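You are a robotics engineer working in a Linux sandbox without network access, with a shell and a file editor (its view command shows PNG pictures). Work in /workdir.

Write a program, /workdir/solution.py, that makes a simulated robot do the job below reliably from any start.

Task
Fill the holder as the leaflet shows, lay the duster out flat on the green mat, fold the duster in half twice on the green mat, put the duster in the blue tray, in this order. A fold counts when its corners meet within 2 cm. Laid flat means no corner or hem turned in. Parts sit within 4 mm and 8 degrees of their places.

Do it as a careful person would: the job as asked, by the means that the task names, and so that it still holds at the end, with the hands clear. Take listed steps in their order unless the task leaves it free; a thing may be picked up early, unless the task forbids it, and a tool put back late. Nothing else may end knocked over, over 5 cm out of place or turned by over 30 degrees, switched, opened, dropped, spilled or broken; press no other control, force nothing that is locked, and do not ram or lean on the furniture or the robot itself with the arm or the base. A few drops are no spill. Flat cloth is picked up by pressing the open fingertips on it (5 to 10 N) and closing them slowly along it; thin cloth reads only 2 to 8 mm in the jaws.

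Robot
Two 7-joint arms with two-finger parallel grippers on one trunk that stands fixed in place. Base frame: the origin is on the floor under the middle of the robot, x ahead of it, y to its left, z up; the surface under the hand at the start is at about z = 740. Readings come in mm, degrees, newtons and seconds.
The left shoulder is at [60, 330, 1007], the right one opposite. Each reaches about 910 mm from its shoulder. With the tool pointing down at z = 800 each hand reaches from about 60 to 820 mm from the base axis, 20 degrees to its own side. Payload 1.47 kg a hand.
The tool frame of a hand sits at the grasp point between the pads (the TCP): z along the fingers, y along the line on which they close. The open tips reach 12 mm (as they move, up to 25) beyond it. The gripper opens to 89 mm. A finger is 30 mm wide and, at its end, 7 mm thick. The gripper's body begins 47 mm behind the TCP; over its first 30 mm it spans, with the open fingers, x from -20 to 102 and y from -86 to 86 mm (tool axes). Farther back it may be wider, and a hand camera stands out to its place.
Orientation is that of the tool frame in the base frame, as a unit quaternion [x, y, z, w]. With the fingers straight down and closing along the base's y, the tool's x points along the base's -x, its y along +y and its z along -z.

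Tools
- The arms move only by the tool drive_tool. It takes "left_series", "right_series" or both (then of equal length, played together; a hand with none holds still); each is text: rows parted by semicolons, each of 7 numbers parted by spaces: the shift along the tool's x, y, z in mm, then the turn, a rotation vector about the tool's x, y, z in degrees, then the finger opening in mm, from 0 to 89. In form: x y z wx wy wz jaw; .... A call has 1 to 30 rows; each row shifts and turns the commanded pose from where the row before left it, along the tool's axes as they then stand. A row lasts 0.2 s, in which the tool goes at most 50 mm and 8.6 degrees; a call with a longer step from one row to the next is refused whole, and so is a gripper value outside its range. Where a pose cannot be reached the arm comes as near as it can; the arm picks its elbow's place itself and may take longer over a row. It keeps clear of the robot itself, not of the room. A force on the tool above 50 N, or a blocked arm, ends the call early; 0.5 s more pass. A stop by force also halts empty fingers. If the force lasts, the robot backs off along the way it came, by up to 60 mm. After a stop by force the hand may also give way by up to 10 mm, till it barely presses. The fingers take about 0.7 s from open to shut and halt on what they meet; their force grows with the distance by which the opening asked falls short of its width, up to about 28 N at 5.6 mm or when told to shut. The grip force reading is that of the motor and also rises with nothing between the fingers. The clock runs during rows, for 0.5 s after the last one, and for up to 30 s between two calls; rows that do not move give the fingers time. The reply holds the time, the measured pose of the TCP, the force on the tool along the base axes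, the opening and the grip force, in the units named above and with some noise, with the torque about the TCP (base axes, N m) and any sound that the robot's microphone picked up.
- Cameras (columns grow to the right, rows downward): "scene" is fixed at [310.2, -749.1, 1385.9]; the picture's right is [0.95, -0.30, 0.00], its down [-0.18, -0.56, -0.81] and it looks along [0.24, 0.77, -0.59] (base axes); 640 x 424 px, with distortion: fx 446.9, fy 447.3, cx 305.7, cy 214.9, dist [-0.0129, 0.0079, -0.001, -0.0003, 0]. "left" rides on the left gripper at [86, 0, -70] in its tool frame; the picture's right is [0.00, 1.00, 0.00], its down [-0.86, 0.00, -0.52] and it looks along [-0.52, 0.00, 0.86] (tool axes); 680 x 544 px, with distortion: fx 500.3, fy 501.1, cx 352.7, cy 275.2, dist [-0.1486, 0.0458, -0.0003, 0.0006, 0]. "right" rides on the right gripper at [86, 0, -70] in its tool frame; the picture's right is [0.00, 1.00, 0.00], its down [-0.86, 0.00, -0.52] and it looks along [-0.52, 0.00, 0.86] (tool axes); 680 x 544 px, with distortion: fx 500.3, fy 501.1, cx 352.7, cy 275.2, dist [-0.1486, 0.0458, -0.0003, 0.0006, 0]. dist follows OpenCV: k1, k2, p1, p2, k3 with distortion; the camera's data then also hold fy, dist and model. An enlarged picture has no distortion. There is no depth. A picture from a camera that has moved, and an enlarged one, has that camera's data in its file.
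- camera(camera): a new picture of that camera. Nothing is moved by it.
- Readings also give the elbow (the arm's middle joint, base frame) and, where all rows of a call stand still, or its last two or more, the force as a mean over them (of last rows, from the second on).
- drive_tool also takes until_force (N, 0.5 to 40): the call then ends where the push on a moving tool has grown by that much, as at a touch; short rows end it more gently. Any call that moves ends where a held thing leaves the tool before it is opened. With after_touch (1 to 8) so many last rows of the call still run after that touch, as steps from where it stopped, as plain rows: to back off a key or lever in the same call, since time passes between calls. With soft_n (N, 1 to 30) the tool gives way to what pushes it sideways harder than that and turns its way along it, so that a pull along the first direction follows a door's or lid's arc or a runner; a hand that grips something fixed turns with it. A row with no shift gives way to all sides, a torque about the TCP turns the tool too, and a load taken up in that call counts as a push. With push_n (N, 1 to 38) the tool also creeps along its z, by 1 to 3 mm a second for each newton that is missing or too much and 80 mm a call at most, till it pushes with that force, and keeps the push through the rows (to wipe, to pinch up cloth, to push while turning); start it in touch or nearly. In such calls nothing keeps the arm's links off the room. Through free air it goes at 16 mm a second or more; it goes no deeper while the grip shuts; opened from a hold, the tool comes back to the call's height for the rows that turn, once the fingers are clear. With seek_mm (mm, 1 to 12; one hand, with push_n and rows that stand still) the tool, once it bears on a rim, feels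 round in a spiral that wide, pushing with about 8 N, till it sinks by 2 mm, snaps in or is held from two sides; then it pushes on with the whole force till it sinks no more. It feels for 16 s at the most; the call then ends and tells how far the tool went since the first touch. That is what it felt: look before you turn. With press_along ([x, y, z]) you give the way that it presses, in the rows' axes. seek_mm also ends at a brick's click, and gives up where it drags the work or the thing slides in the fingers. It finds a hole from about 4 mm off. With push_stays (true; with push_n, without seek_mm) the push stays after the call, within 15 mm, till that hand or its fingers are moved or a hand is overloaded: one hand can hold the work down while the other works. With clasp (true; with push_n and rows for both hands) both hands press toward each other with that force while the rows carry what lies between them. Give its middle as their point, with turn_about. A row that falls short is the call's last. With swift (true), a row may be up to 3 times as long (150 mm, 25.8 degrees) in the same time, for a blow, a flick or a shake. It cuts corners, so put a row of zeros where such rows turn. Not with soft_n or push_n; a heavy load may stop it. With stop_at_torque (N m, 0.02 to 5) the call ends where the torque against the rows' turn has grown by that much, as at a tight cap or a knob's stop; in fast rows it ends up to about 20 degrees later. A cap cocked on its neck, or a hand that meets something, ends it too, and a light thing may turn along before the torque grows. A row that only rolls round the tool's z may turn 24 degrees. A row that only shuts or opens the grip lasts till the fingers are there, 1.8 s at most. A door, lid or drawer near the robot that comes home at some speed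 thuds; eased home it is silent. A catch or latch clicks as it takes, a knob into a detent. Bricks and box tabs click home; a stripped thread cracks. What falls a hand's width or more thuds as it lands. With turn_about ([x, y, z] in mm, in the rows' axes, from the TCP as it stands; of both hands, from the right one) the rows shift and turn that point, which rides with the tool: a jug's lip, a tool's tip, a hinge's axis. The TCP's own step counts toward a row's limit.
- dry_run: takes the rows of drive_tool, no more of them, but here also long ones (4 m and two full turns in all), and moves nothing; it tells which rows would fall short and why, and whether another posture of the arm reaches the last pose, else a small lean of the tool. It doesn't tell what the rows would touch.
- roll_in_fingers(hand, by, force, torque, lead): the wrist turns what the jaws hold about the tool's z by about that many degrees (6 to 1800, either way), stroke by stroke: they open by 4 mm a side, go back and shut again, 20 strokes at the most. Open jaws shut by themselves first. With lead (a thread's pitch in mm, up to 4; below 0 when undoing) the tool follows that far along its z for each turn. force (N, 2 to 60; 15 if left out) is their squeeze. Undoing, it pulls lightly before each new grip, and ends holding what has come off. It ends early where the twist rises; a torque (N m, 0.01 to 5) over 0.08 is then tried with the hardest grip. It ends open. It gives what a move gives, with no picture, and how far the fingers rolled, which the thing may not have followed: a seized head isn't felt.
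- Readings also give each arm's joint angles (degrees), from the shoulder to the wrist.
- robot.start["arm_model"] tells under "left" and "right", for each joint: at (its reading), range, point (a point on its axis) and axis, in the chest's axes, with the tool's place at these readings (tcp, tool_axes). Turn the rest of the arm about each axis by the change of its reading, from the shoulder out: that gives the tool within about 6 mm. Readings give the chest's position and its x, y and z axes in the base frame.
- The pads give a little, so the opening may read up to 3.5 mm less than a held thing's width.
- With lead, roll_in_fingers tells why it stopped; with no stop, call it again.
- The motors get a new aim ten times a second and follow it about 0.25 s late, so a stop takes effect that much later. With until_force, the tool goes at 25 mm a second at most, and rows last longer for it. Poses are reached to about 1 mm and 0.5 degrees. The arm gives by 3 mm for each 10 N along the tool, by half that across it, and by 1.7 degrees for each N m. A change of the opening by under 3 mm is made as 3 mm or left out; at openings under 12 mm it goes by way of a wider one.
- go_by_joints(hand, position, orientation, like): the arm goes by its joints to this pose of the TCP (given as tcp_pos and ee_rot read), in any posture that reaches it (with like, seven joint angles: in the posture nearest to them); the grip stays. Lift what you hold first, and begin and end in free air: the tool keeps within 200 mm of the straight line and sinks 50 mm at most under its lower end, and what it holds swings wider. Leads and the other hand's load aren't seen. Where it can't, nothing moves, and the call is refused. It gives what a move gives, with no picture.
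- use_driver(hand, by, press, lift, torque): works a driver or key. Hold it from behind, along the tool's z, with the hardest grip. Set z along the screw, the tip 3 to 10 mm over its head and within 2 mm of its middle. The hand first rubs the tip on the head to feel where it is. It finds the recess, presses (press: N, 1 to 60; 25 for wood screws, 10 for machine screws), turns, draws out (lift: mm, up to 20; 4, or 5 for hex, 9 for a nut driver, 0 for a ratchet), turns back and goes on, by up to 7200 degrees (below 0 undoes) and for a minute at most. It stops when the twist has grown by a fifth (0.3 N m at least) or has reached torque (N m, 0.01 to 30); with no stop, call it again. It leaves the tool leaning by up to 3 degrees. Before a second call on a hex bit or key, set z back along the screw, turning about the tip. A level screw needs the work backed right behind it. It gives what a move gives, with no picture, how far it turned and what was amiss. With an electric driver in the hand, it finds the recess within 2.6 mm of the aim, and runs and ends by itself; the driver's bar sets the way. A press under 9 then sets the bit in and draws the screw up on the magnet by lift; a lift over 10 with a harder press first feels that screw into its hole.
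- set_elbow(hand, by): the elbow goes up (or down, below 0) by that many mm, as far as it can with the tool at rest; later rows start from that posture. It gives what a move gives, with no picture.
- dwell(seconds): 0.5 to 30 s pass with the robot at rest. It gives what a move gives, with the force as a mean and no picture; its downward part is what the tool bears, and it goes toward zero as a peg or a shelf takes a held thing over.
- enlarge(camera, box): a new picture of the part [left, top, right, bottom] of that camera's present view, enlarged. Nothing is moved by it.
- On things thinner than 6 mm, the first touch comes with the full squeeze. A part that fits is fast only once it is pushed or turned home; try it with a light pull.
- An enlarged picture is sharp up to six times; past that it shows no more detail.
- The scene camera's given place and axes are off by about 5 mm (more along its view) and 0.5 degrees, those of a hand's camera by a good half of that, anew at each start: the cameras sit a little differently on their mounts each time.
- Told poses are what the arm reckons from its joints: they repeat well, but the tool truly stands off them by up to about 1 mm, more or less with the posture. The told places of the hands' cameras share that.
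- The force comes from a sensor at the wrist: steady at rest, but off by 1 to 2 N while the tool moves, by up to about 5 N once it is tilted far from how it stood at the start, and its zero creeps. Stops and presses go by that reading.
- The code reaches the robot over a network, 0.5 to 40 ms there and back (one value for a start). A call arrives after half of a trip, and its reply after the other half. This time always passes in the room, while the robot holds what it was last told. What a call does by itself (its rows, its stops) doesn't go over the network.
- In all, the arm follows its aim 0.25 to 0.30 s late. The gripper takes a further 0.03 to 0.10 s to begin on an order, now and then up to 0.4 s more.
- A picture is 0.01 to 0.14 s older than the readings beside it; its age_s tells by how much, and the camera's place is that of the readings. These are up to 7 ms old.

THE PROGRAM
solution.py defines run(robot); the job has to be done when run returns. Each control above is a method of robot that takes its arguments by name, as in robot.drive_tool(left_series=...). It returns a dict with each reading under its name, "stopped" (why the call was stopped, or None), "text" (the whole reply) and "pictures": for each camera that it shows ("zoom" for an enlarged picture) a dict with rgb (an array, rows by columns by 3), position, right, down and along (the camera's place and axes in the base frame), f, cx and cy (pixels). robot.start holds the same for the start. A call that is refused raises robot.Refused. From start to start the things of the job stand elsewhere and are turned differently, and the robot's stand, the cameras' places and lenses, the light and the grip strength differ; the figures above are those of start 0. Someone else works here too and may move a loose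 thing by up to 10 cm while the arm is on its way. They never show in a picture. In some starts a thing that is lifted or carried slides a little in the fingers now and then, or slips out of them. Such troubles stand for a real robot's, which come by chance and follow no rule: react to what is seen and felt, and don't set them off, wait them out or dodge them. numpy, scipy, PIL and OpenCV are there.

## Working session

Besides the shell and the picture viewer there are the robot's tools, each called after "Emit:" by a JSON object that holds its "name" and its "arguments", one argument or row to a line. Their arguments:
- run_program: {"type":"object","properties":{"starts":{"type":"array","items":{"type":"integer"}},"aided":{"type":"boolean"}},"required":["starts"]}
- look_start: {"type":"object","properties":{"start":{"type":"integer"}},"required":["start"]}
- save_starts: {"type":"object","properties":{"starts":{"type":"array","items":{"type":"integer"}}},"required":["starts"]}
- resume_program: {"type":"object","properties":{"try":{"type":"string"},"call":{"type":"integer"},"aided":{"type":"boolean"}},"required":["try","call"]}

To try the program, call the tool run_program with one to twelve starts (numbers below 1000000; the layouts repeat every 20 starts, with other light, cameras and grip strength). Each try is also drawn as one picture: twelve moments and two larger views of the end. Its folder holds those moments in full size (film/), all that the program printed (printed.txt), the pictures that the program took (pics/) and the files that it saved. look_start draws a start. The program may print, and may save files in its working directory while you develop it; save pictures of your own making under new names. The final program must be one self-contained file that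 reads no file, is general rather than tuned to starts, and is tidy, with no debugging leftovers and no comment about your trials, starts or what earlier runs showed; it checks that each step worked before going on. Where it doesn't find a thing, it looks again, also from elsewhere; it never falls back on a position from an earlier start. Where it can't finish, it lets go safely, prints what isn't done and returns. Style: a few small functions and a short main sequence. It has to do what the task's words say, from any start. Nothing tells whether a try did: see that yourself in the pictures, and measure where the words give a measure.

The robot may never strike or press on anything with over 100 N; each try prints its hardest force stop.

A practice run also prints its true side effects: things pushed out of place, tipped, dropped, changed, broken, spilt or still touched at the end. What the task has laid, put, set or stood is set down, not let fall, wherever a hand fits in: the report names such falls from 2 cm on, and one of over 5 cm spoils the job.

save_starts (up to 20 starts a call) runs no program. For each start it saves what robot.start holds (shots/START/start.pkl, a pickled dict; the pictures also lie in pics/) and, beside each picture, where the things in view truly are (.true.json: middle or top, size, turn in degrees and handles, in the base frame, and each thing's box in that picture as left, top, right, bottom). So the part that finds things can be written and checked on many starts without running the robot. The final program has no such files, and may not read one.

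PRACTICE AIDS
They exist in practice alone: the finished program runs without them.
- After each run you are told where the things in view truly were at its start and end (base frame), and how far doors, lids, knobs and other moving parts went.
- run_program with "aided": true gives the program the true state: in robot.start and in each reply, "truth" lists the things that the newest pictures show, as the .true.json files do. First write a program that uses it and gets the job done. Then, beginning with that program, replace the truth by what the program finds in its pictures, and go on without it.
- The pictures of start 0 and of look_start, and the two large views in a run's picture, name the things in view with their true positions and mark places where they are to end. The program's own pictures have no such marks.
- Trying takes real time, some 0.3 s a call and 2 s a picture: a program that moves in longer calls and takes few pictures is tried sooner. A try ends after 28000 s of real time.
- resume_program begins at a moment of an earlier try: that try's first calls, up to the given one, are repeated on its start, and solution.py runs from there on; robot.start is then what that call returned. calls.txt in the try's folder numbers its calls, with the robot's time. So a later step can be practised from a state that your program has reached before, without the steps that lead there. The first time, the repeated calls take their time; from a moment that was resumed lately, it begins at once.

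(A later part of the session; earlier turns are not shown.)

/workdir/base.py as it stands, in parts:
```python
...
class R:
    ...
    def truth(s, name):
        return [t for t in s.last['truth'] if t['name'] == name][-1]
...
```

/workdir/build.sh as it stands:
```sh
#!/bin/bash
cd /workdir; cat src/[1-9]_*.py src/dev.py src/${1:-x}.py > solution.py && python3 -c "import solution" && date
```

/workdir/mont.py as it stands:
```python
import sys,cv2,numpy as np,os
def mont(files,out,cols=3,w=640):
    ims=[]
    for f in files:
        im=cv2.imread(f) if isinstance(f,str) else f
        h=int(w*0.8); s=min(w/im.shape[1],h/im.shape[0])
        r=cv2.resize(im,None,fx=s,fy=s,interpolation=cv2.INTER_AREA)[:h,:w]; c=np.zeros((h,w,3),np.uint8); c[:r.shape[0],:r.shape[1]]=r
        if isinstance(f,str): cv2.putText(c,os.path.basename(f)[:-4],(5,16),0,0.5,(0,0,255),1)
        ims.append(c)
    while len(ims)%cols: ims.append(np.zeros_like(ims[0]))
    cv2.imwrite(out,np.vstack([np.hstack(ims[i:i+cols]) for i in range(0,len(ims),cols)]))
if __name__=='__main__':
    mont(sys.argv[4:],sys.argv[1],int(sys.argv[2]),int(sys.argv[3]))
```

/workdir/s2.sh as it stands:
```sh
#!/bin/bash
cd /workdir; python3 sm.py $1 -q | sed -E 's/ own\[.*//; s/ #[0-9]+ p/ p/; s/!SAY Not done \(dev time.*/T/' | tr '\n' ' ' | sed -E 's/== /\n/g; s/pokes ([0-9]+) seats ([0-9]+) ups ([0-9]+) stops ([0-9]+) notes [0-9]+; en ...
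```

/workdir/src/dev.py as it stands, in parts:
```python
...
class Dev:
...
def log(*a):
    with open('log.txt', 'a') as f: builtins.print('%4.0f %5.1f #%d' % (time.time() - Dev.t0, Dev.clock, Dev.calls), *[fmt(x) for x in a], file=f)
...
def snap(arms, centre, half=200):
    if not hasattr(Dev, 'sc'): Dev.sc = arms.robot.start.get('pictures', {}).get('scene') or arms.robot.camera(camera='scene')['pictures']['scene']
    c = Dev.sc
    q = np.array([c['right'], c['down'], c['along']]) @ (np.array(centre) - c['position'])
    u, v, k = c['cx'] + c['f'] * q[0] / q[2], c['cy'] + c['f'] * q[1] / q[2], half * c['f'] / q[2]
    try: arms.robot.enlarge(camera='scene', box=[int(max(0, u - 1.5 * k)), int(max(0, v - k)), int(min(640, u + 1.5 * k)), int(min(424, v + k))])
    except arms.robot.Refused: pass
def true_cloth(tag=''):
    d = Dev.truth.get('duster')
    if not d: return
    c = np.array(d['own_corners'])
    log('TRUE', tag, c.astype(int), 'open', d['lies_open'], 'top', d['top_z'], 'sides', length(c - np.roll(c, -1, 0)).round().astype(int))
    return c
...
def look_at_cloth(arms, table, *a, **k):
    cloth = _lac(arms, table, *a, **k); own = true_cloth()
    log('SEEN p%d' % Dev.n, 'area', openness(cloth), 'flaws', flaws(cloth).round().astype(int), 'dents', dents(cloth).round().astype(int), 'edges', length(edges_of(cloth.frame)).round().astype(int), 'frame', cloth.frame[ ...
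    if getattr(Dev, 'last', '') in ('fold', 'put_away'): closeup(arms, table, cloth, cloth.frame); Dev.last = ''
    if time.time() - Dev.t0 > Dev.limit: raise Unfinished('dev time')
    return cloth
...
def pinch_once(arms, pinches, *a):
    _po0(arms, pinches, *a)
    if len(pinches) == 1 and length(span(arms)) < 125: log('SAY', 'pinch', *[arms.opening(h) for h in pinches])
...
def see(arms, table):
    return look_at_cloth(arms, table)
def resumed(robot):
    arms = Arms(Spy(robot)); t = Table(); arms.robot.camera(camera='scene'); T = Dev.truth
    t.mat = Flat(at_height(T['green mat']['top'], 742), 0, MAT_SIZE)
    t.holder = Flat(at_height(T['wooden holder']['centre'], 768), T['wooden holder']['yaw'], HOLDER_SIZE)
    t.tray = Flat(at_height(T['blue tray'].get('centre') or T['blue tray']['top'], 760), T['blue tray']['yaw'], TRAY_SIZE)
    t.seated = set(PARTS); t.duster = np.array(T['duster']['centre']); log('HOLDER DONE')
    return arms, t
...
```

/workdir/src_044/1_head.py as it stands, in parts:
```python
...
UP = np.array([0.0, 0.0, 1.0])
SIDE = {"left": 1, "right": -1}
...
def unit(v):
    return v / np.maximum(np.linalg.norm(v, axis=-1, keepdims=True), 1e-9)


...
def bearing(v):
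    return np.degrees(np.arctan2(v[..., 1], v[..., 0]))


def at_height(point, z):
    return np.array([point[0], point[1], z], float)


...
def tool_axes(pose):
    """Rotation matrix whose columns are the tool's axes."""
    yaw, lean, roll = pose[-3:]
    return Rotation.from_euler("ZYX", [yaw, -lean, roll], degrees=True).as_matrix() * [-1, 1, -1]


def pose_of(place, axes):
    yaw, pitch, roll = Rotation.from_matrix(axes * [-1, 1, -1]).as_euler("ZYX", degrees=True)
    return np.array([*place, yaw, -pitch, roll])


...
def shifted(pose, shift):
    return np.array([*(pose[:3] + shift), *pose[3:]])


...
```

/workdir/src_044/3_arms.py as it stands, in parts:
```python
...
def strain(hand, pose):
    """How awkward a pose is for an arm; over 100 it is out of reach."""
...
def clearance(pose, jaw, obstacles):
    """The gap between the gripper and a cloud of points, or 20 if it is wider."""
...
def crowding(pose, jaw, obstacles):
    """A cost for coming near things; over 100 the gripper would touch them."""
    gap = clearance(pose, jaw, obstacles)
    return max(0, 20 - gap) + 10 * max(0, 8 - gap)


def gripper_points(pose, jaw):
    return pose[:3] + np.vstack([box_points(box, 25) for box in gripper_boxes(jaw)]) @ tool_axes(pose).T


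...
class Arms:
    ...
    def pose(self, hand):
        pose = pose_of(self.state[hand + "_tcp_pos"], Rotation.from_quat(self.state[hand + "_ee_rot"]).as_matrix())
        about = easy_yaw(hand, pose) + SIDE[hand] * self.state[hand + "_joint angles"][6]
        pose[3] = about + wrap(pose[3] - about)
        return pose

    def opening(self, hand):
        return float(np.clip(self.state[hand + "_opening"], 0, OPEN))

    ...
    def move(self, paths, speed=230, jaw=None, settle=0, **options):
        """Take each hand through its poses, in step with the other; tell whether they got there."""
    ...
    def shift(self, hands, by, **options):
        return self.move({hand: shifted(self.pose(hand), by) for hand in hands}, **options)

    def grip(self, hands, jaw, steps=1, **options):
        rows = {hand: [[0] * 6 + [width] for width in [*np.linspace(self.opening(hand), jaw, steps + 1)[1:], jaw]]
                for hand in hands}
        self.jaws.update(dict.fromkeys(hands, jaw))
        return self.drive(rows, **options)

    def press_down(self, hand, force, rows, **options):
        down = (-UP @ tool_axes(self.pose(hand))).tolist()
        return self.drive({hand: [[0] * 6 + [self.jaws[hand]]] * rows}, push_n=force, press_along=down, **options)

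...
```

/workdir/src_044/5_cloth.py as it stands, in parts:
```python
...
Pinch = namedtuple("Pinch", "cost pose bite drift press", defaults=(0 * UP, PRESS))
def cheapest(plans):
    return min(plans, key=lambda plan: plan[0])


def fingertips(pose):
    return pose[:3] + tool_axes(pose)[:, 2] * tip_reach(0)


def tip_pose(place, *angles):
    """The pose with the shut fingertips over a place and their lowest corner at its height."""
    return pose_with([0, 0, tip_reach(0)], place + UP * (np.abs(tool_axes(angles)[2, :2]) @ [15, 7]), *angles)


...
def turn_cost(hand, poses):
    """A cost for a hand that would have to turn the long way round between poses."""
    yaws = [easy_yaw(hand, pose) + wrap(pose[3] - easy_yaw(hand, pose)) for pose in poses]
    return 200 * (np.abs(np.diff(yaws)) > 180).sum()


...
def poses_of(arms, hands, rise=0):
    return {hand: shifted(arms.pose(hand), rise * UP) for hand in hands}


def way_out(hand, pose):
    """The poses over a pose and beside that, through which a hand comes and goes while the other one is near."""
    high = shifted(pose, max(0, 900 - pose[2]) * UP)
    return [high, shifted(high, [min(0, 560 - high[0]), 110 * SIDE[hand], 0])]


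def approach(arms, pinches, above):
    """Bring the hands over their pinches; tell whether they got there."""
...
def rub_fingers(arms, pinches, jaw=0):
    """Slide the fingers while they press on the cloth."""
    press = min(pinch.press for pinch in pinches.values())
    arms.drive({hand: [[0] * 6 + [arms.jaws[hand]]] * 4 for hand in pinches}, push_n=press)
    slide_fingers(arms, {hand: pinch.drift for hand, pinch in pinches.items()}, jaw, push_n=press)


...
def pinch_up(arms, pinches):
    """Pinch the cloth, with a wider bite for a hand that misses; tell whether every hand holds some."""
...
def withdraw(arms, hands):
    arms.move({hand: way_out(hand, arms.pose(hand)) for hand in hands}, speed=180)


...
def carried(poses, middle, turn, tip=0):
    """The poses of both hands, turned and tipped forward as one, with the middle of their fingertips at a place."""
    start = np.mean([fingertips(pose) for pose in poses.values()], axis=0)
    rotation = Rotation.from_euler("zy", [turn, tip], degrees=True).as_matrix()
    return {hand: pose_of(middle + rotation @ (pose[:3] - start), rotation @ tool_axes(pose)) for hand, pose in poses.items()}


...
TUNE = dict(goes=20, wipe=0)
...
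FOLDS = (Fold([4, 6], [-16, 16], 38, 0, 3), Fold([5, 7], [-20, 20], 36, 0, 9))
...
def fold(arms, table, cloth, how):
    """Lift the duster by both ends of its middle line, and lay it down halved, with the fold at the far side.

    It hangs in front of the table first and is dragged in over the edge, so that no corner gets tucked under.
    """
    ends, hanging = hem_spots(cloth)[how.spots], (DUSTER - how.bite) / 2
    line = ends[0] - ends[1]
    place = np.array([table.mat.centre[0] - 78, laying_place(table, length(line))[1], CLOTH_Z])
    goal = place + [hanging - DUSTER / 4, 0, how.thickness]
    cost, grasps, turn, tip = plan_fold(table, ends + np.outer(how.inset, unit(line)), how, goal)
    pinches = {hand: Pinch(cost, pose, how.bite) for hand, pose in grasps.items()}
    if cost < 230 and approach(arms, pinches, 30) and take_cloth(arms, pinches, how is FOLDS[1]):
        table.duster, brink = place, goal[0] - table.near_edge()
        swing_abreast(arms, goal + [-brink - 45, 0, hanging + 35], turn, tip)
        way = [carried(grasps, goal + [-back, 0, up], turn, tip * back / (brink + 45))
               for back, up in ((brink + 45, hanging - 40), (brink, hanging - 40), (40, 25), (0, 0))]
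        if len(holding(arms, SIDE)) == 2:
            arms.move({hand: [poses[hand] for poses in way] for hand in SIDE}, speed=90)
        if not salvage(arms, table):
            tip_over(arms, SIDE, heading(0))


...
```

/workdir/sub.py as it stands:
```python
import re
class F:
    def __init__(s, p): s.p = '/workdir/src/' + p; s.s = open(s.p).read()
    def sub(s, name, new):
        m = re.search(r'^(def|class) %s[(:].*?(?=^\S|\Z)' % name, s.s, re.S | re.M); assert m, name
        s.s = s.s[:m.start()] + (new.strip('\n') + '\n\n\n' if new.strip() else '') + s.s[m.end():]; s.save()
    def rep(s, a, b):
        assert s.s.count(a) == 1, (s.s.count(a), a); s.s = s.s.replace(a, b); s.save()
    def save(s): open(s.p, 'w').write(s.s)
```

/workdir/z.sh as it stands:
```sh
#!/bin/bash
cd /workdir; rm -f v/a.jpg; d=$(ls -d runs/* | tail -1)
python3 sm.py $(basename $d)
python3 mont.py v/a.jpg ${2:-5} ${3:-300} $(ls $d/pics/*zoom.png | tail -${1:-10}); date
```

View /workdir/v/a.jpg

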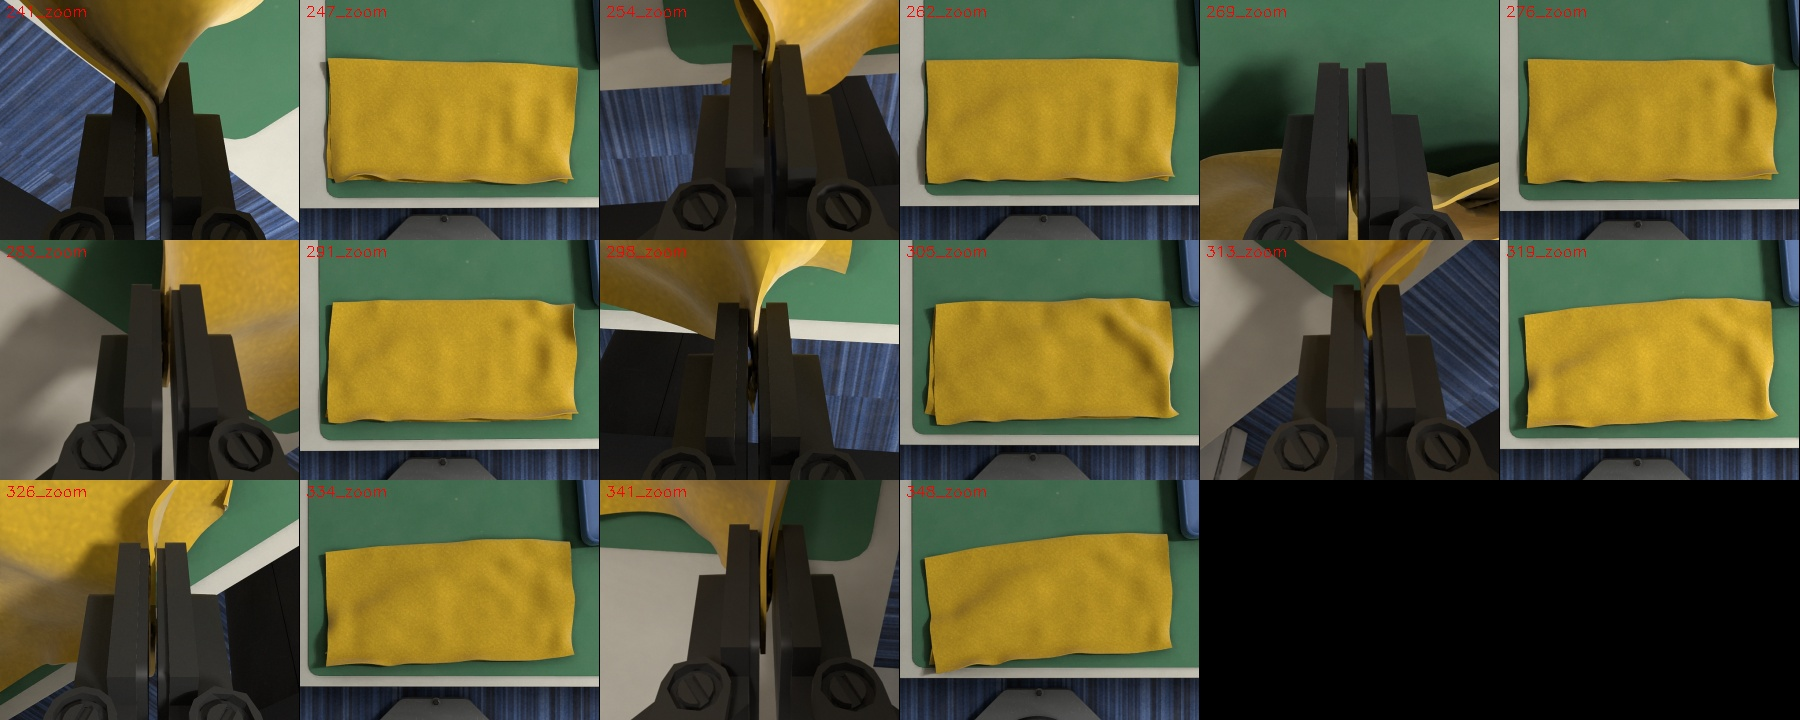

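```bash
cd /workdir; cat > src/q.py <<'E'
P = dict(d=30, out=6, roll1=0, peak=85, z=9, brush=30, bz=2, press=6.5, depth=24)
def cs(arms, tag, at=None, half=70):
    c = np.mean([fingertips(arms.pose(h)) for h in SIDE], axis=0) if at is None else at
    snap(arms, c, half)
    log('SAY', tag, np.array(Dev.truth['duster']['own_corners']).astype(int), [arms.opening(h) for h in SIDE])
def rolled(pose, axis, angle, place):
    R = Rotation.from_rotvec(axis * angle, degrees=True).as_matrix()
    return tip_pose(place, *pose_of(place, R @ tool_axes(pose))[3:])
def turn_over(arms, table, cloth):
    FL, NL, NR, FR = cloth.frame
    u, line = unit(NL + FL - NR - FR), unit(FR - NR)
    wf, wn = unit(u - line), unit(u + line)
    bite = P['d'] + P['out']
    goals = [FL - P['d'] * wn, NL - P['depth'] * wf - 15 * wn]
    obstacles, plans = table.obstacles(), []
    for far, near in permutations(SIDE):
      for f1, f2 in product((0, 180), repeat=2):
        pinches = {far: Pinch(0, tip_pose(FR + (P['d'] - bite / 2) * wf, bearing(wn) + f1, 0, 0), bite, bite / 2 * wf),
                   near: Pinch(0, tip_pose(NR + (P['depth'] - 15) * wn, bearing(wn) + f2, 0, 0), 2 * P['depth'] + 12)}
        g = {h: shifted(p.pose, p.drift) for h, p in pinches.items()}
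        gap = clearance(g['left'], 32, gripper_points(g['right'], 32))
        paths = {}
        for h, goal in zip((far, near), goals):
            s = fingertips(g[h])
            paths[h] = [rolled(g[h], np.cross(UP, line), 8 if h == far else -8, s + k * (goal - s) + up * UP) for k, up in ((0.12, 0.45 * P['peak']), (0.4, P['peak']), (0.6, P['peak']), (0.9, 0.4 * P['peak']), (1, P['z']))]
        cost = sum(max(strain(h, p) + crowding(p, bite, obstacles) for p in [g[h], *paths[h]]) + turn_cost(h, [g[h], *paths[h]]) for h in SIDE)
        plans.append((cost + 1000 * (gap < -3), pinches, paths, gap))
    cost, pinches, paths, gap = cheapest(plans)
    log('SAY', 'cost', [int(p[0]) for p in plans], [int(p[3]) for p in plans])
    far, near = pinches
    if not approach(arms, pinches, 30): return
    pinch_once(arms, {near: pinches[near]})
    arms.move({near: rolled(arms.pose(near), np.cross(UP, line), -10, fingertips(arms.pose(near)) - 12 * UP)})
    pinch_once(arms, {far: pinches[far]})
    cs(arms, 'pinched')
    arms.move({h: p[:2] for h, p in paths.items()}, speed=90)
    cs(arms, 'mid', half=110)
    arms.move({h: p[2:] for h, p in paths.items()}, speed=90)
    cs(arms, 'end')
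    arms.grip(SIDE, 20, steps=3)
    cs(arms, 'opened')
    arms.shift(SIDE, u * P['brush'] + P['bz'] * UP, speed=50)
    cs(arms, 'brushed')
    withdraw(arms, SIDE)
def run(robot):
    arms, table = resumed(robot)
    try:
        cloth = look_at_cloth(arms, table)
        turn_over(arms, table, cloth); Dev.last = 'fold'; log('ACT', 'fold_second', None); cloth = see(arms, table)
    except Exception:
        import traceback; log(traceback.format_exc()[-600:])
    log('DONE')
E
./build.sh q
```

```text
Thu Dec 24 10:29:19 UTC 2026
```

Emit:
{"name": "resume_program", "arguments": {
  "try": "044_start123",
  "call": 190,
  "aided": true
}}

```text
start 123: the program ran to its end; ended at 399 s after 7 calls; force stops 0; side effects: none; picture: runs/049_start123/film.png
truly, at the start (base frame, mm): wooden holder middle [716.0, -7.0, 753.0], turned -84.0 degrees; spray bottle middle [468.0, 69.0, 799.0], turned -14.0 degrees; glue stick middle [553.0, -24.0, 786.0], turned -6.0 degrees; grease pot middle [505.0, -101.0, 766.0], turned -39.0 degrees; oil bottle middle [363.0, 134.0, 790.0], turned -144.0 degrees; nozzle tube middle [641.0, 97.0, 774.0], turned -147.0 degrees; duster middle [498.0, 218.0, 758.0], its own corners [[581.0, 281.0, 741.0], [567.0, 190.0, 757.0], [416.0, 181.0, 742.0], [417.0, 275.0, 745.0]], 25% lying open; green mat top [497.0, -48.0, 742.0], turned -90.0 degrees; blue tray top [574.0, -269.0, 745.0], turned -175.0 degrees; blue tray middle [574.0, -269.0, 752.0], turned -175.0 degrees
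truly, at the end (base frame, mm): wooden holder middle [717.0, -7.0, 753.0], turned -84.0 degrees; spray bottle middle [707.0, 85.0, 806.0], turned 35.0 degrees; glue stick middle [712.0, 40.0, 793.0], turned -36.0 degrees; grease pot middle [716.0, -10.0, 773.0], turned -59.0 degrees; oil bottle middle [722.0, -64.0, 798.0], turned -154.0 degrees; nozzle tube middle [728.0, -103.0, 781.0], turned -86.0 degrees; duster middle [411.0, -16.0, 745.0], its own corners [[351.0, 123.0, 743.0], [345.0, 113.0, 746.0], [351.0, -155.0, 754.0], [349.0, -151.0, 743.0]], 50% lying open; green mat top [497.0, -48.0, 742.0], turned -90.0 degrees; blue tray top [574.0, -269.0, 745.0], turned -175.0 degrees
```

```bash
cd /workdir; ./z.sh 6 3 520
```

```text
== 049_start123 pokes 0 seats 0 ups 0 stops 0 notes 0; end 8s
50 !SAY cost (1426 1008 1426 1009 1420 1421 1009 1010) (-15 -15 -13 -14 -14 -15 -13 -15)
>fold_second 50 #6 p2 d[2,7,4,3] e[139,282,139,276] GAP 278 [[-2,-274,0],[-6,-10,3],[0,-278,11]]
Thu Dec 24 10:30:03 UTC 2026
```

View /workdir/v/a.jpg

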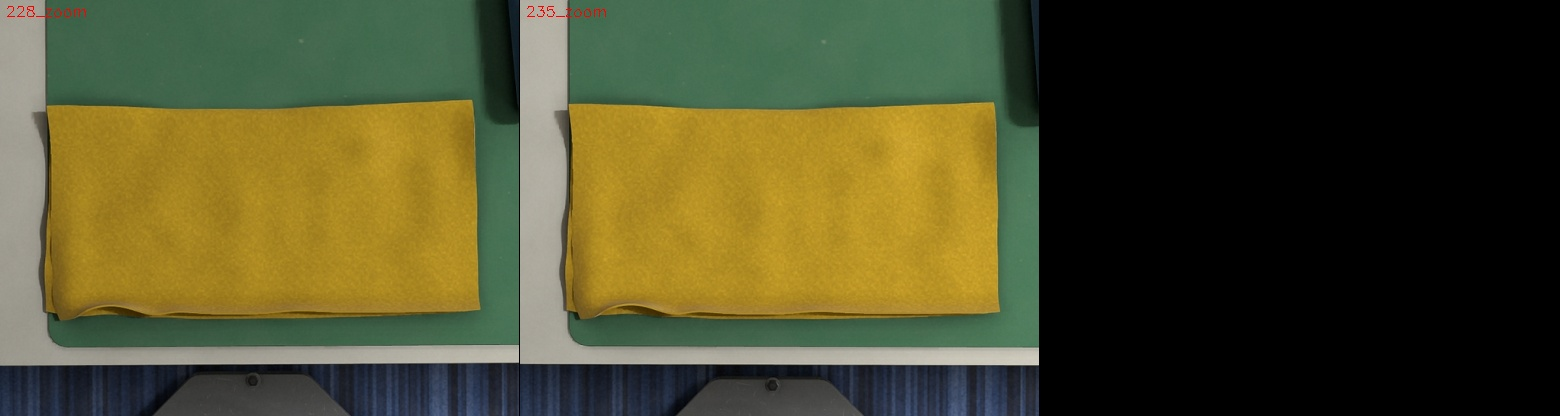

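```bash
cd /workdir; python3 - <<'E'
from sub import F
f=F('q.py')
a=f.s.index("    if not approach(arms, pinches, 30): return"); b=f.s.index("    cs(arms, 'pinched')")
f.s=f.s[:a]+'''    if not approach(arms, {far: pinches[far]}, 30): return
    pinch_once(arms, {far: pinches[far]})
    arms.move({far: rolled(arms.pose(far), np.cross(UP, line), 30, fingertips(arms.pose(far)) - 16 * UP)})
    arms.jaws[near] = pinches[near].bite
    over = shifted(pinches[near].pose, 16 * UP)
    if not arms.move({near: [*way_out(near, shifted(over, [-25, 0, 0]))[::-1], over]}): return
    pinch_once(arms, {near: pinches[near]})
'''+f.s[b:]
f.rep("8 if h == far else -8", "14 if h == far else -12"); f.rep("cost + 1000 * (gap < -3)", "cost + 100 * (f1 + 180 - f2 > 0) * 0 + 1000 * (tool_axes(g[far])[0, 0] < 0) + 1000 * (tool_axes(g[near])[0, 0] > 0)")
E
./build.sh q
```

```text
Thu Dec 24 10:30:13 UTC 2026
```

Emit:
{"name": "resume_program", "arguments": {
  "try": "044_start123",
  "call": 190,
  "aided": true
}}

```text
start 123: the program ran to its end; ended at 447 s after 30 calls; force stops 0; side effects: none; picture: runs/050_start123/film.png
truly, at the start (base frame, mm): wooden holder middle [716.0, -7.0, 753.0], turned -84.0 degrees; spray bottle middle [468.0, 69.0, 799.0], turned -14.0 degrees; glue stick middle [553.0, -24.0, 786.0], turned -6.0 degrees; grease pot middle [505.0, -101.0, 766.0], turned -39.0 degrees; oil bottle middle [363.0, 134.0, 790.0], turned -144.0 degrees; nozzle tube middle [641.0, 97.0, 774.0], turned -147.0 degrees; duster middle [498.0, 218.0, 758.0], its own corners [[581.0, 281.0, 741.0], [567.0, 190.0, 757.0], [416.0, 181.0, 742.0], [417.0, 275.0, 745.0]], 25% lying open; green mat top [497.0, -48.0, 742.0], turned -90.0 degrees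; blue tray top [574.0, -269.0, 745.0], turned -175.0 degrees; blue tray middle [574.0, -269.0, 752.0], turned -175.0 degrees
truly, at the end (base frame, mm): wooden holder middle [717.0, -7.0, 753.0], turned -84.0 degrees; spray bottle middle [707.0, 85.0, 806.0], turned 35.0 degrees; glue stick middle [712.0, 40.0, 793.0], turned -36.0 degrees; grease pot middle [716.0, -10.0, 773.0], turned -59.0 degrees; oil bottle middle [722.0, -64.0, 798.0], turned -154.0 degrees; nozzle tube middle [728.0, -103.0, 781.0], turned -86.0 degrees; duster middle [412.0, 72.0, 748.0], its own corners [[350.0, 119.0, 743.0], [345.0, 114.0, 745.0], [356.0, 162.0, 741.0], [354.0, 146.0, 759.0]], 27% lying open; green mat top [497.0, -48.0, 742.0], turned -90.0 degrees; blue tray top [574.0, -269.0, 745.0], turned -175.0 degrees
```

```bash
cd /workdir; ./z.sh 6 3 520
```

```text
== 050_start123 pokes 0 seats 0 ups 0 stops 0 notes 0; end 149s
50 !SAY cost (1408 2008 408 1009 1200 2201 11 1011) (-16 -16 -13 -14 -14 -16 -13 -16)
P3.20 !SAY pinched [[350,119,743],[344,108,746],[357,-146,772],[358,-146,758]] (3.20 3.20)
!SAY mid [[350,119,743],[345,109,746],[353,-49,848],[357,-48,834]] (2.90 3.20)
!SAY end [[350,120,743],[345,115,743],[351,102,774],[355,101,759]] (3.20 3.20)
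!SAY opened [[350,120,743],[345,115,744],[352,119,783],[356,101,762]] (19.50 20.30)
!SAY brushed [[350,119,743],[345,114,745],[358,162,745],[353,143,763]] (19.50 20.30)
>fold_second 27 #29 p2 d[9,11,3,1] e[139,166,137,144] GAP 49 [[-6,-43,2],[-11,-48,4],[-2,-16,18]]
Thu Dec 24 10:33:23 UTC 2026
```

View /workdir/v/a.jpg

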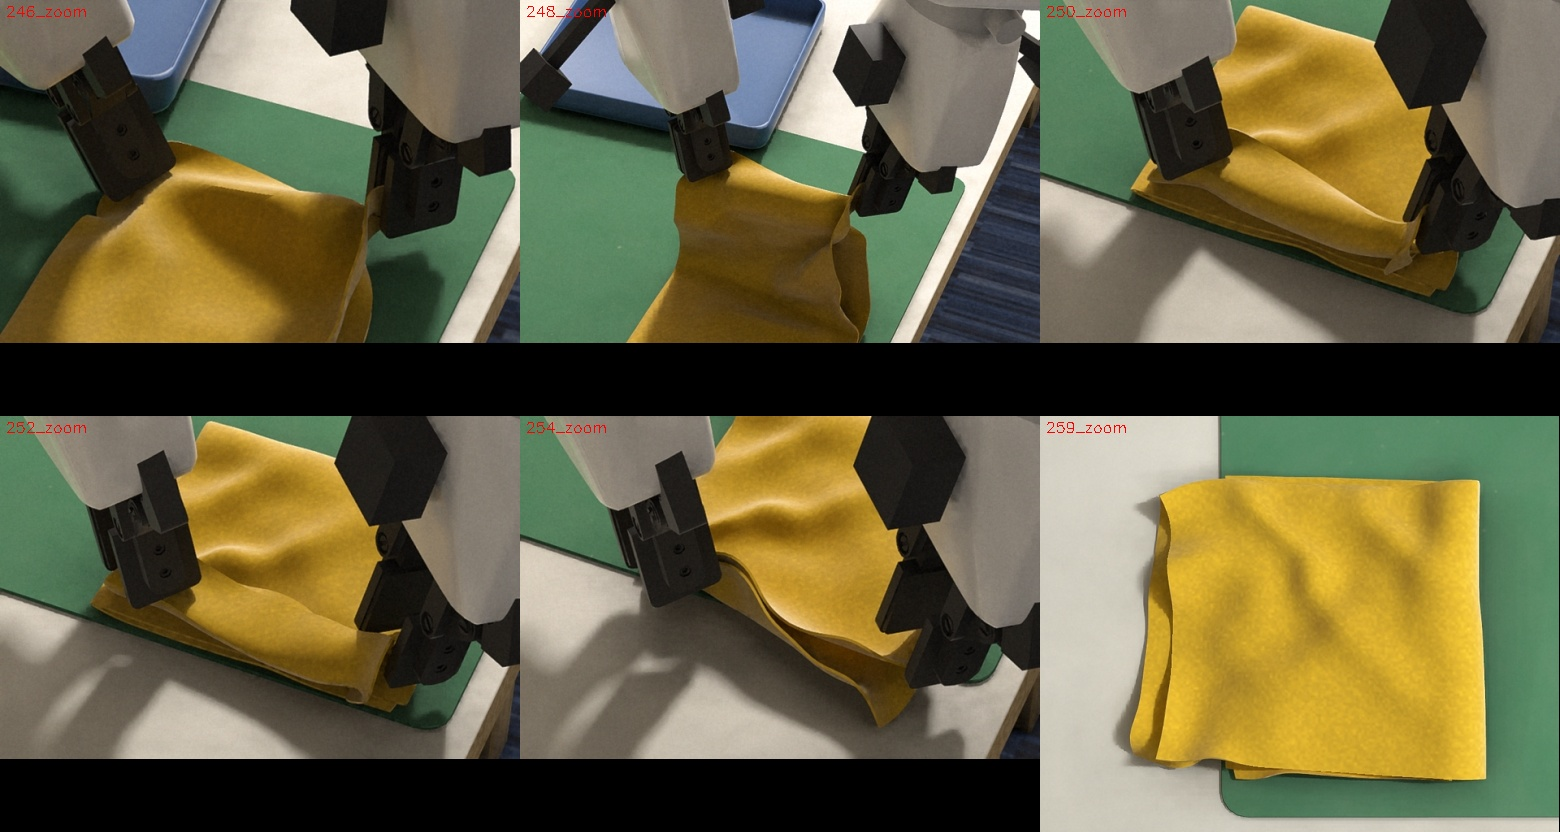

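```bash
cd /workdir; cp src/q.py src/q_turn.py; cat > src/q.py <<'E'
P = dict(push=16, first=5, second=0, force=4)
def state(arms, tag, half=60, hand=None):
    c = np.mean([fingertips(arms.pose(h)) for h in ([hand] if hand else SIDE)], axis=0)
    snap(arms, c - min(50, c[2] - 760) * UP, half)
    d = np.array(Dev.truth['duster']['own_corners'])
    log('SAY', tag, (d - c).round().astype(int), [arms.opening(h) for h in SIDE])
def pinch_doubled(arms, pinches):
    near, far = sorted(pinches, key=lambda hand: pinches[hand].pose[0])
    inward = unit(at_height(pinches[far].pose[:3] - pinches[near].pose[:3], 0))
    arms.shift([far], 25 * inward)
    pose = shifted(pinches[near].pose, P['first'] * inward)
    arms.move({near: [shifted(pose, 14 * UP), shifted(pose, -16 * UP)]}, speed=25, until_force=3)
    arms.press_down(near, P['force'], 2)
    arms.shift([near], P['push'] * inward, speed=25)
    arms.shift([near], 12 * UP, speed=60)
    arms.move({near: shifted(pinches[near].pose, 14 * UP + P['second'] * inward)})
    arms.robot.enlarge(camera=near, box=[130, 200, 570, 543])
    pinch_once(arms, {near: pinches[near]._replace(pose=shifted(pinches[near].pose, P['second'] * inward))})
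    arms.robot.enlarge(camera=near, box=[130, 200, 570, 543])
    ok = pinch_up(arms, {far: pinches[far]})
    state(arms, 'both')
    return ok
_sw = swing_abreast
def swing_abreast(arms, middle, *a):
    arms.shift(SIDE, 130 * UP, speed=100); state(arms, 'hang', 90)
    lifted = poses_of(arms, SIDE); turn, tip = a
    start = np.mean([fingertips(pose) for pose in lifted.values()], axis=0)
    way = [carried(lifted, start + share * (middle - start), share * turn, share * tip) for share in np.linspace(0, 1, 7)]
    arms.move({hand: [poses[hand] for poses in way] for hand in SIDE}, speed=140, settle=1)
    state(arms, 'brink', 90)
def run(robot):
    arms, table = resumed(robot)
    try:
        cloth = look_at_cloth(arms, table)
        fold(arms, table, cloth, FOLDS[1]); cloth = see(arms, table)
    except Exception:
        import traceback; log(traceback.format_exc()[-600:])
    log('DONE')
E
./build.sh q
```

```text
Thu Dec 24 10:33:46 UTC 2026
```

Emit:
{"name": "resume_program", "arguments": {
  "try": "044_start123",
  "call": 190,
  "aided": true
}}

```text
start 123: the program ran to its end; ended at 462 s after 37 calls; force stops 0; side effects: none; picture: runs/051_start123/film.png
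truly, at the start (base frame, mm): wooden holder middle [716.0, -7.0, 753.0], turned -84.0 degrees; spray bottle middle [468.0, 69.0, 799.0], turned -14.0 degrees; glue stick middle [553.0, -24.0, 786.0], turned -6.0 degrees; grease pot middle [505.0, -101.0, 766.0], turned -39.0 degrees; oil bottle middle [363.0, 134.0, 790.0], turned -144.0 degrees; nozzle tube middle [641.0, 97.0, 774.0], turned -147.0 degrees; duster middle [498.0, 218.0, 758.0], its own corners [[581.0, 281.0, 741.0], [567.0, 190.0, 757.0], [416.0, 181.0, 742.0], [417.0, 275.0, 745.0]], 25% lying open; green mat top [497.0, -48.0, 742.0], turned -90.0 degrees; blue tray top [574.0, -269.0, 745.0], turned -175.0 degrees; blue tray middle [574.0, -269.0, 752.0], turned -175.0 degrees
truly, at the end (base frame, mm): wooden holder middle [717.0, -7.0, 753.0], turned -84.0 degrees; spray bottle middle [707.0, 85.0, 806.0], turned 35.0 degrees; glue stick middle [712.0, 40.0, 793.0], turned -36.0 degrees; grease pot middle [716.0, -10.0, 773.0], turned -59.0 degrees; oil bottle middle [722.0, -64.0, 798.0], turned -154.0 degrees; nozzle tube middle [728.0, -103.0, 781.0], turned -86.0 degrees; duster middle [404.0, -36.0, 749.0], its own corners [[303.0, -41.0, 750.0], [356.0, 49.0, 747.0], [349.0, 44.0, 752.0], [305.0, -60.0, 748.0]], 33% lying open; green mat top [497.0, -48.0, 742.0], turned -90.0 degrees; blue tray top [574.0, -269.0, 745.0], turned -175.0 degrees
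```

```bash
cd /workdir; ./z.sh 6 3 520
```

```text
== 051_start123 pokes 0 seats 0 ups 0 stops 0 notes 0; end 202s
50 P2.90 P3.50 !SAY both [[-53,134,-22],[-62,117,-18],[-67,-116,-11],[-64,-123,-22]] (2.90 3.50)
!SAY hang [[-30,21,-152],[-61,13,-120],[-55,-19,-125],[-16,-23,-152]] (2.90 3.50)
!SAY brink [[18,-29,-171],[0,57,-119],[-8,55,-129],[-7,-47,-174]] (2.90 3.50)
(2.9 3.5) 100>fold_second 32 #36 p2 d[5,50,50,7] e[188,189,190,143] GAP 120 [[-51,-109,1],[-53,-90,3],[-7,-5,5]]
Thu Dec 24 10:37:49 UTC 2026
```

View /workdir/v/a.jpg

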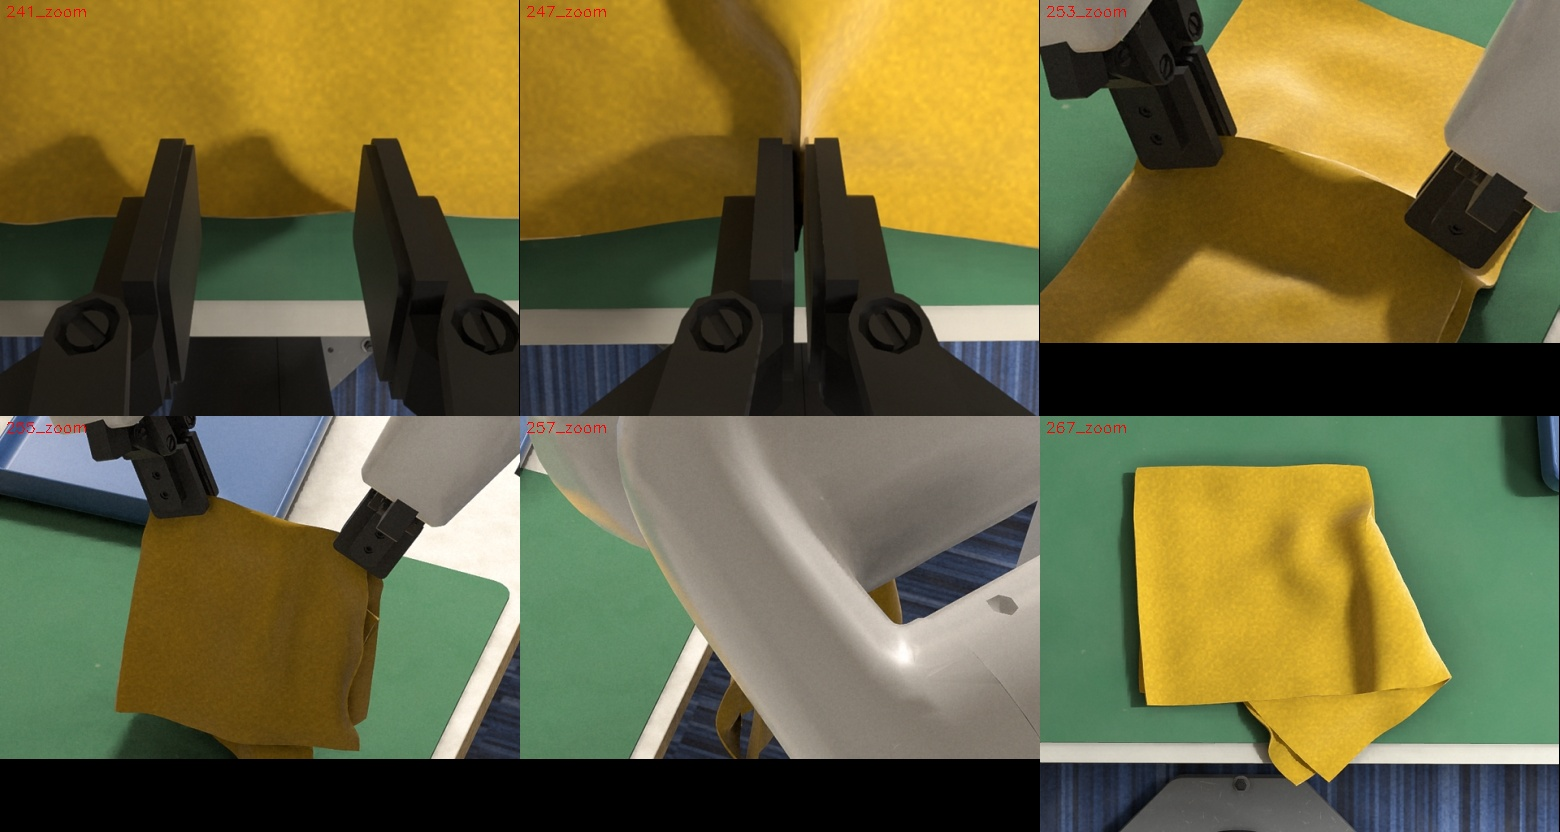

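```bash
cd /workdir; grep -h "^TUNE" src_02*/5_cloth.py; ./s2.sh 034 | grep -E "F1|F2|PUT" | sed -E 's/ p[0-9]+ d\[[^]]*\]//; s/(\]\]( \([^)]*\))?).*/\1/' | cut -c1-110; for r in 035 036 037 038 039 040 041; do echo $r; d=$(ls -d runs/${r}_*); grep -E "approach|HELD|SAY" $d/log.txt | tail -7 | sed -E 's/^ *[0-9]+ +[0-9.]+ #[0-9]+ //' | cut -c1-170;  python3 sm.py $(basename $d) -q | grep -o "GAP [0-9]* .*" | tail -1; done
```

```text
TUNE = dict(jaw1=36, jaw2=64, jaw3=66, shift1=0, shift2=0)
TUNE = dict(jaw1=38, jaw2=64, jaw3=66, shift1=0, shift2=0, deep=44, thin=34, least=0.1, goes=14)
TUNE = dict(jaw1=38, jaw2=64, jaw3=66, shift2=0, goes=8)
  F1 51 e[139,285,141,276] GAP[[1,-8,1],[0,-5,9]]
  F2 28 e[146,148,167,139] GAP 42 [[-35,24,2],[-4,5,8],[-6,5,10]]
  F1 53 e[153,282,147,270] GAP[[23,4,2],[-29,3,1]]
  F1 50 e[139,281,140,280] GAP[[-1,-12,3],[0,-2,2]]
  F2 32 e[165,195,201,143] GAP 135 [[43,118,3],[58,122,7],[5,2,12]]
  F1 51 e[141,283,140,279] GAP[[-1,-11,14],[-4,-3,1]]
  F2 32 e[190,184,193,146] GAP 115 [[19,-4,0],[-39,-98,0],[-39,-103,1]]
  F1 51 e[140,285,142,281] GAP[[-1,-1,3],[0,-1,2]]
  F2 27 e[155,148,143,139] GAP 25 [[-6,11,0],[-22,6,0],[-16,-12,0]]
  F1 52 e[140,283,142,283] GAP[[-2,0,9],[0,3,2]]
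  F2 26 e[154,139,142,139] GAP 26 [[-10,-2,0],[-25,-5,0],[-18,-18,4]]
  F1 52 e[141,287,142,279] GAP[[2,6,5],[4,6,2]]
  F2 28 e[167,148,149,140] GAP 42 [[34,24,2],[31,19,6],[27,18,8]]
  F1 51 e[140,291,140,273] GAP[[-3,-17,3],[4,-12,7]]
  F1 50 e[140,277,141,275] GAP[[-3,-2,0],[1,6,10]]
  F2 27 e[140,151,162,138] GAP 37 [[-5,-3,0],[-8,2,0],[-27,25,5]]
  F1 50 e[140,284,141,271] GAP[[-6,-4,5],[-1,-2,8]]
  F2 29 e[154,152,155,142] GAP 35 [[6,-23,0],[31,2,0],[4,4,10]]
  F1 51 e[141,281,142,278] GAP[[1,2,1],[0,5,4]]
  F2 28 e[148,146,166,142] GAP 35 [[29,-19,0],[24,-19,3],[23,-22,4]]
  F1 51 e[140,285,139,283] GAP[[8,1,2],[-1,3,2]]
  F1 49 e[141,279,138,272] GAP[[-2,-1,2],[4,1,11]]
  F2 29 e[175,175,176,141] GAP 102 [[3,-5,0],[58,80,8],[49,78,15]]
  F1 49 e[138,279,139,273] GAP[[-1,-4,10],[1,4,15]]
  F2 31 e[191,182,190,139] GAP 119 [[55,95,2],[5,-13,4],[53,89,20]]
  F1 49 e[138,279,138,276] GAP[[-2,-1,3],[-1,0,1]]
  F2 30 e[179,182,195,142] GAP 125 [[26,18,4],[-30,-86,4],[-43,-86,8]]
  F1 51 e[141,281,142,279] GAP[[11,-2,7],[-1,2,9]]
  F2 34 e[137,212,206,174] GAP 151 [[12,-1,3],[61,128,9],[49,141,23]]
035
approach {left:(88.04 [253.9,-95.6,774.3,179.5,-24.0,0.0] 56 [0.0,0.0,0.0]) right:(88.04 [369.2,-96.7,774.3,179.5,24.0,0.0] 56 [0.0,0.0,0.0])} 30 -> True
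SAY pinched [[-70,108,-14],[-60,-108,-16],[-60,-120,-19],[-67,110,-22]] (3.40 3.40)
SAY up [[-69,78,-59],[-61,-81,-61],[-61,-93,-65],[-66,78,-67]] (3.40 3.40)
SAY hang [[-65,24,-114],[-61,-13,-112],[-56,-3,-130],[-40,4,-126]] (3.40 3.40)
SAY swung [[1,65,-117],[-16,62,-107],[-14,60,-127],[-12,48,-125]] (3.40 3.00)
SAY down [[-105,67,-13],[-108,65,-6],[-123,61,-11],[-118,51,-12]] (3.40 3.40)
HELD (3.40 3.40) 95 
GAP 21 [[-13,-16,1],[-19,-6,2],[-4,-2,7]]
036
approach {left:(52.04 [421.8,48.3,774.0,179.8,21.0,0.0] 50 [0.0,0.0,0.0]) right:(52.04 [302.6,48.6,774.0,179.8,-21.0,0.0] 50 [0.0,0.0,0.0])} 30 -> True
SAY pinched [[-48,122,-9],[-55,123,-21],[-61,-119,-21],[-62,-106,-19]] (3.10 9.90)
SAY up [[-52,97,-57],[-57,101,-67],[-64,-95,-67],[-66,-76,-67]] (3.10 9.90)
SAY hang [[-49,13,-122],[-32,-2,-147],[-33,-5,-151],[-60,5,-105]] (3.10 9.90)
SAY swung [[-4,-49,-124],[7,4,-156],[10,2,-162],[1,-58,-108]] (2.90 9.60)
SAY down [[-122,-47,-8],[-152,3,-13],[-156,-1,-15],[-103,-61,0]] (2.90 9.60)
HELD (2.90 9.60) 103 
GAP 81 [[4,3,2],[34,-46,7],[53,-60,15]]
037
approach {left:(86.84 [250.8,-98.6,774.3,179.5,-24.0,0.0] 36 [0.0,0.0,0.0]) right:(86.84 [372.0,-99.7,774.3,179.5,24.0,0.0] 36 [0.0,0.0,0.0])} 30 -> True
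SAY pinched [[-70,125,-17],[-70,-105,-16],[-73,-118,-19],[-70,122,-22]] (4.60 4.20)
SAY hang [[-72,28,-125],[-75,-5,-114],[-73,3,-130],[-62,7,-131]] (4.60 4.20)
HELD (4.20 4.60) 100 
GAP 14 [[-7,-4,1],[-8,1,4],[2,2,10]]
038
approach {left:(21.84 [450.4,180.7,770.3,90.5,0.0,0.0] 38 [0.0,0.0,0.0]) right:(21.84 [452.7,-66.0,770.3,270.5,0.0,0.0] 38 [0.0,0.0,0.0])} 30 -> True
HELD (2.30 2.30) 247 
approach {left:(61.32 [424.2,50.1,774.3,179.4,24.0,0.0] 36 [0.0,0.0,0.0]) right:(61.32 [304.5,51.3,774.3,179.4,-24.0,0.0] 36 [0.0,0.0,0.0])} 30 -> True
SAY pinched [[-60,120,-12],[-62,129,-22],[-61,-133,-22],[-65,-116,-22]] (4.40 2.30)
SAY hang [[-60,20,-124],[-14,29,-152],[-17,-32,-152],[-56,5,-117]] (4.40 2.30)
HELD (4.40 2.30) 99 
GAP 109 [[5,5,1],[52,-83,9],[65,-85,14]]
039
SAY -98 6.50 0 36 (4.70 4.70) (4.40 4.40)
SAY -59 6.50 1 36 (3.90 2.90) (3.90 2.90)
SAY 0 10 0 36 (4.70 4.70) (2.10 4.40)
SAY 59 10 1 36 (2.30 0.00) (2.30 0.00)
SAY 98 15 0 36 (7.30 0.00) (2.30 0.00)
SAY -30 10 1 36 (3.90 6.00) (2.10 6.00)
SAY 30 6.50 1 36 (5.20 2.10) (2.10 2.10)
040
SAY -98 6.50 0 36 (4.90 4.90) (4.20 1.90)
SAY -59 6.50 1 36 (6.50 6.10) (2.30 3.40)
SAY 0 10 0 36 (7.20 5.30) (1.90 1.90)
SAY 59 10 1 36 (0.00 6.50) (0.00 2.30)
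SAY 98 15 0 36 (0.00 3.00) (0.00 3.00)
SAY -30 10 1 36 (6.50 5.30) (2.70 1.90)
SAY 30 6.50 1 36 (3.00 5.30) (3.00 5.30)
041
approach {left:(21.87 [450.6,180.8,770.3,90.5,0.0,0.0] 38 [0.0,0.0,0.0]) right:(21.87 [452.9,-66.2,770.3,270.5,0.0,0.0] 38 [0.0,0.0,0.0])} 30 -> True
HELD (2.30 2.30) 248 
approach {left:(61.33 [424.5,50.7,774.3,179.7,24.0,0.0] 36 [0.0,0.0,0.0]) right:(61.33 [304.7,51.3,774.3,179.7,-24.0,0.0] 36 [0.0,0.0,0.0])} 30 -> True
SAY before [[-47,130,-22],[-54,131,-35],[-51,-136,-35],[-52,-126,-33]] (3.10 35.90)
SAY after [[-54,119,-15],[-61,121,-27],[-64,-119,-27],[-64,-103,-25]] (3.10 3.90)
SAY hang [[-50,17,-126],[-59,5,-132],[-56,4,-138],[-59,-5,-112]] (3.10 3.90)
HELD (3.10 3.90) 101 
GAP 23 [[3,-1,2],[22,-7,4],[10,5,12]]
```

```bash
cd /workdir; cat > src/q.py <<'E'
def state(arms, tag, half=60, hand=None):
    c = np.mean([fingertips(arms.pose(h)) for h in ([hand] if hand else SIDE)], axis=0)
    snap(arms, c - min(50, c[2] - 760) * UP, half)
    d = np.array(Dev.truth['duster']['own_corners'])
    log('SAY', tag, (d - c).round().astype(int), [arms.opening(h) for h in SIDE])
def tilted(poses, angle):
    middle = np.mean([fingertips(pose) for pose in poses.values()], axis=0)
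    rotation = Rotation.from_euler("x", angle, degrees=True).as_matrix()
    return {hand: pose_of(middle + rotation @ (pose[:3] - middle), rotation @ tool_axes(pose)) for hand, pose in poses.items()}
_sw = swing_abreast
def swing_abreast(arms, middle, turn, tip=0):
    arms.shift(SIDE, 190 * UP, speed=100); state(arms, 'hang', 150)
    lifted = poses_of(arms, SIDE)
    for angle in (25, 0, -18, 0):
        arms.move(tilted(lifted, angle), settle=2); state(arms, 'tilt%d' % angle, 150)
    arms.move({h: [tilted(lifted, a)[h] for a in (13, -9, 6, -3, 0)] for h in SIDE}, settle=2); state(arms, 'annealed', 150)
    arms.move({h: [shifted(lifted[h], [0, a, 0]) for a in (45, -45, 45, -40, 35, -30, 25, -20, 10, 0)] for h in SIDE}, speed=245, settle=4); state(arms, 'shaken', 150)
    start = np.mean([fingertips(pose) for pose in lifted.values()], axis=0)
    way = [carried(lifted, start + share * (middle - start), share * turn, share * tip) for share in np.linspace(0, 1, 7)]
    arms.move({hand: [poses[hand] for poses in way] for hand in SIDE}, speed=140, settle=1)
def run(robot):
    arms, table = resumed(robot)
    try:
        cloth = look_at_cloth(arms, table)
        TUNE['over'] = 36
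        fold(arms, table, cloth, FOLDS[0]); cloth = see(arms, table)
        f = cloth.frame; hand = 'right'
        for share, inset, lean in ((0.5, 20, 20), (0.2, 20, 20), (0.8, 20, 20), (0.35, 0, 0), (0.65, 0, 0)):
            p = Pinch(0, tip_pose(f[1] + share * (f[2] - f[1]) + [inset, 0, 0], 180, -lean, 0), 36)
            approach(arms, {hand: p}, 20); pinch_once(arms, {hand: p})
            arms.robot.enlarge(camera=hand, box=[130, 200, 570, 543]); log('SAY', share, arms.opening(hand), true_cloth().astype(int))
            arms.shift([hand], -24 * UP, speed=25, until_force=3); rub_fingers(arms, {hand: p}, 42); arms.shift([hand], 30 * UP)
    except Exception:
        import traceback; log(traceback.format_exc()[-600:])
    log('DONE')
E
python3 - <<'E'
from sub import F
f=F('5_cloth.py'); f.rep("table.mat.centre[0] - 78,", "table.mat.centre[0] - 78 - TUNE['over'] * (how is FOLDS[0]),"); f.rep("wipe=0)","wipe=45, over=0)")
E
./build.sh q
```

```text
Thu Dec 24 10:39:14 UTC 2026
```

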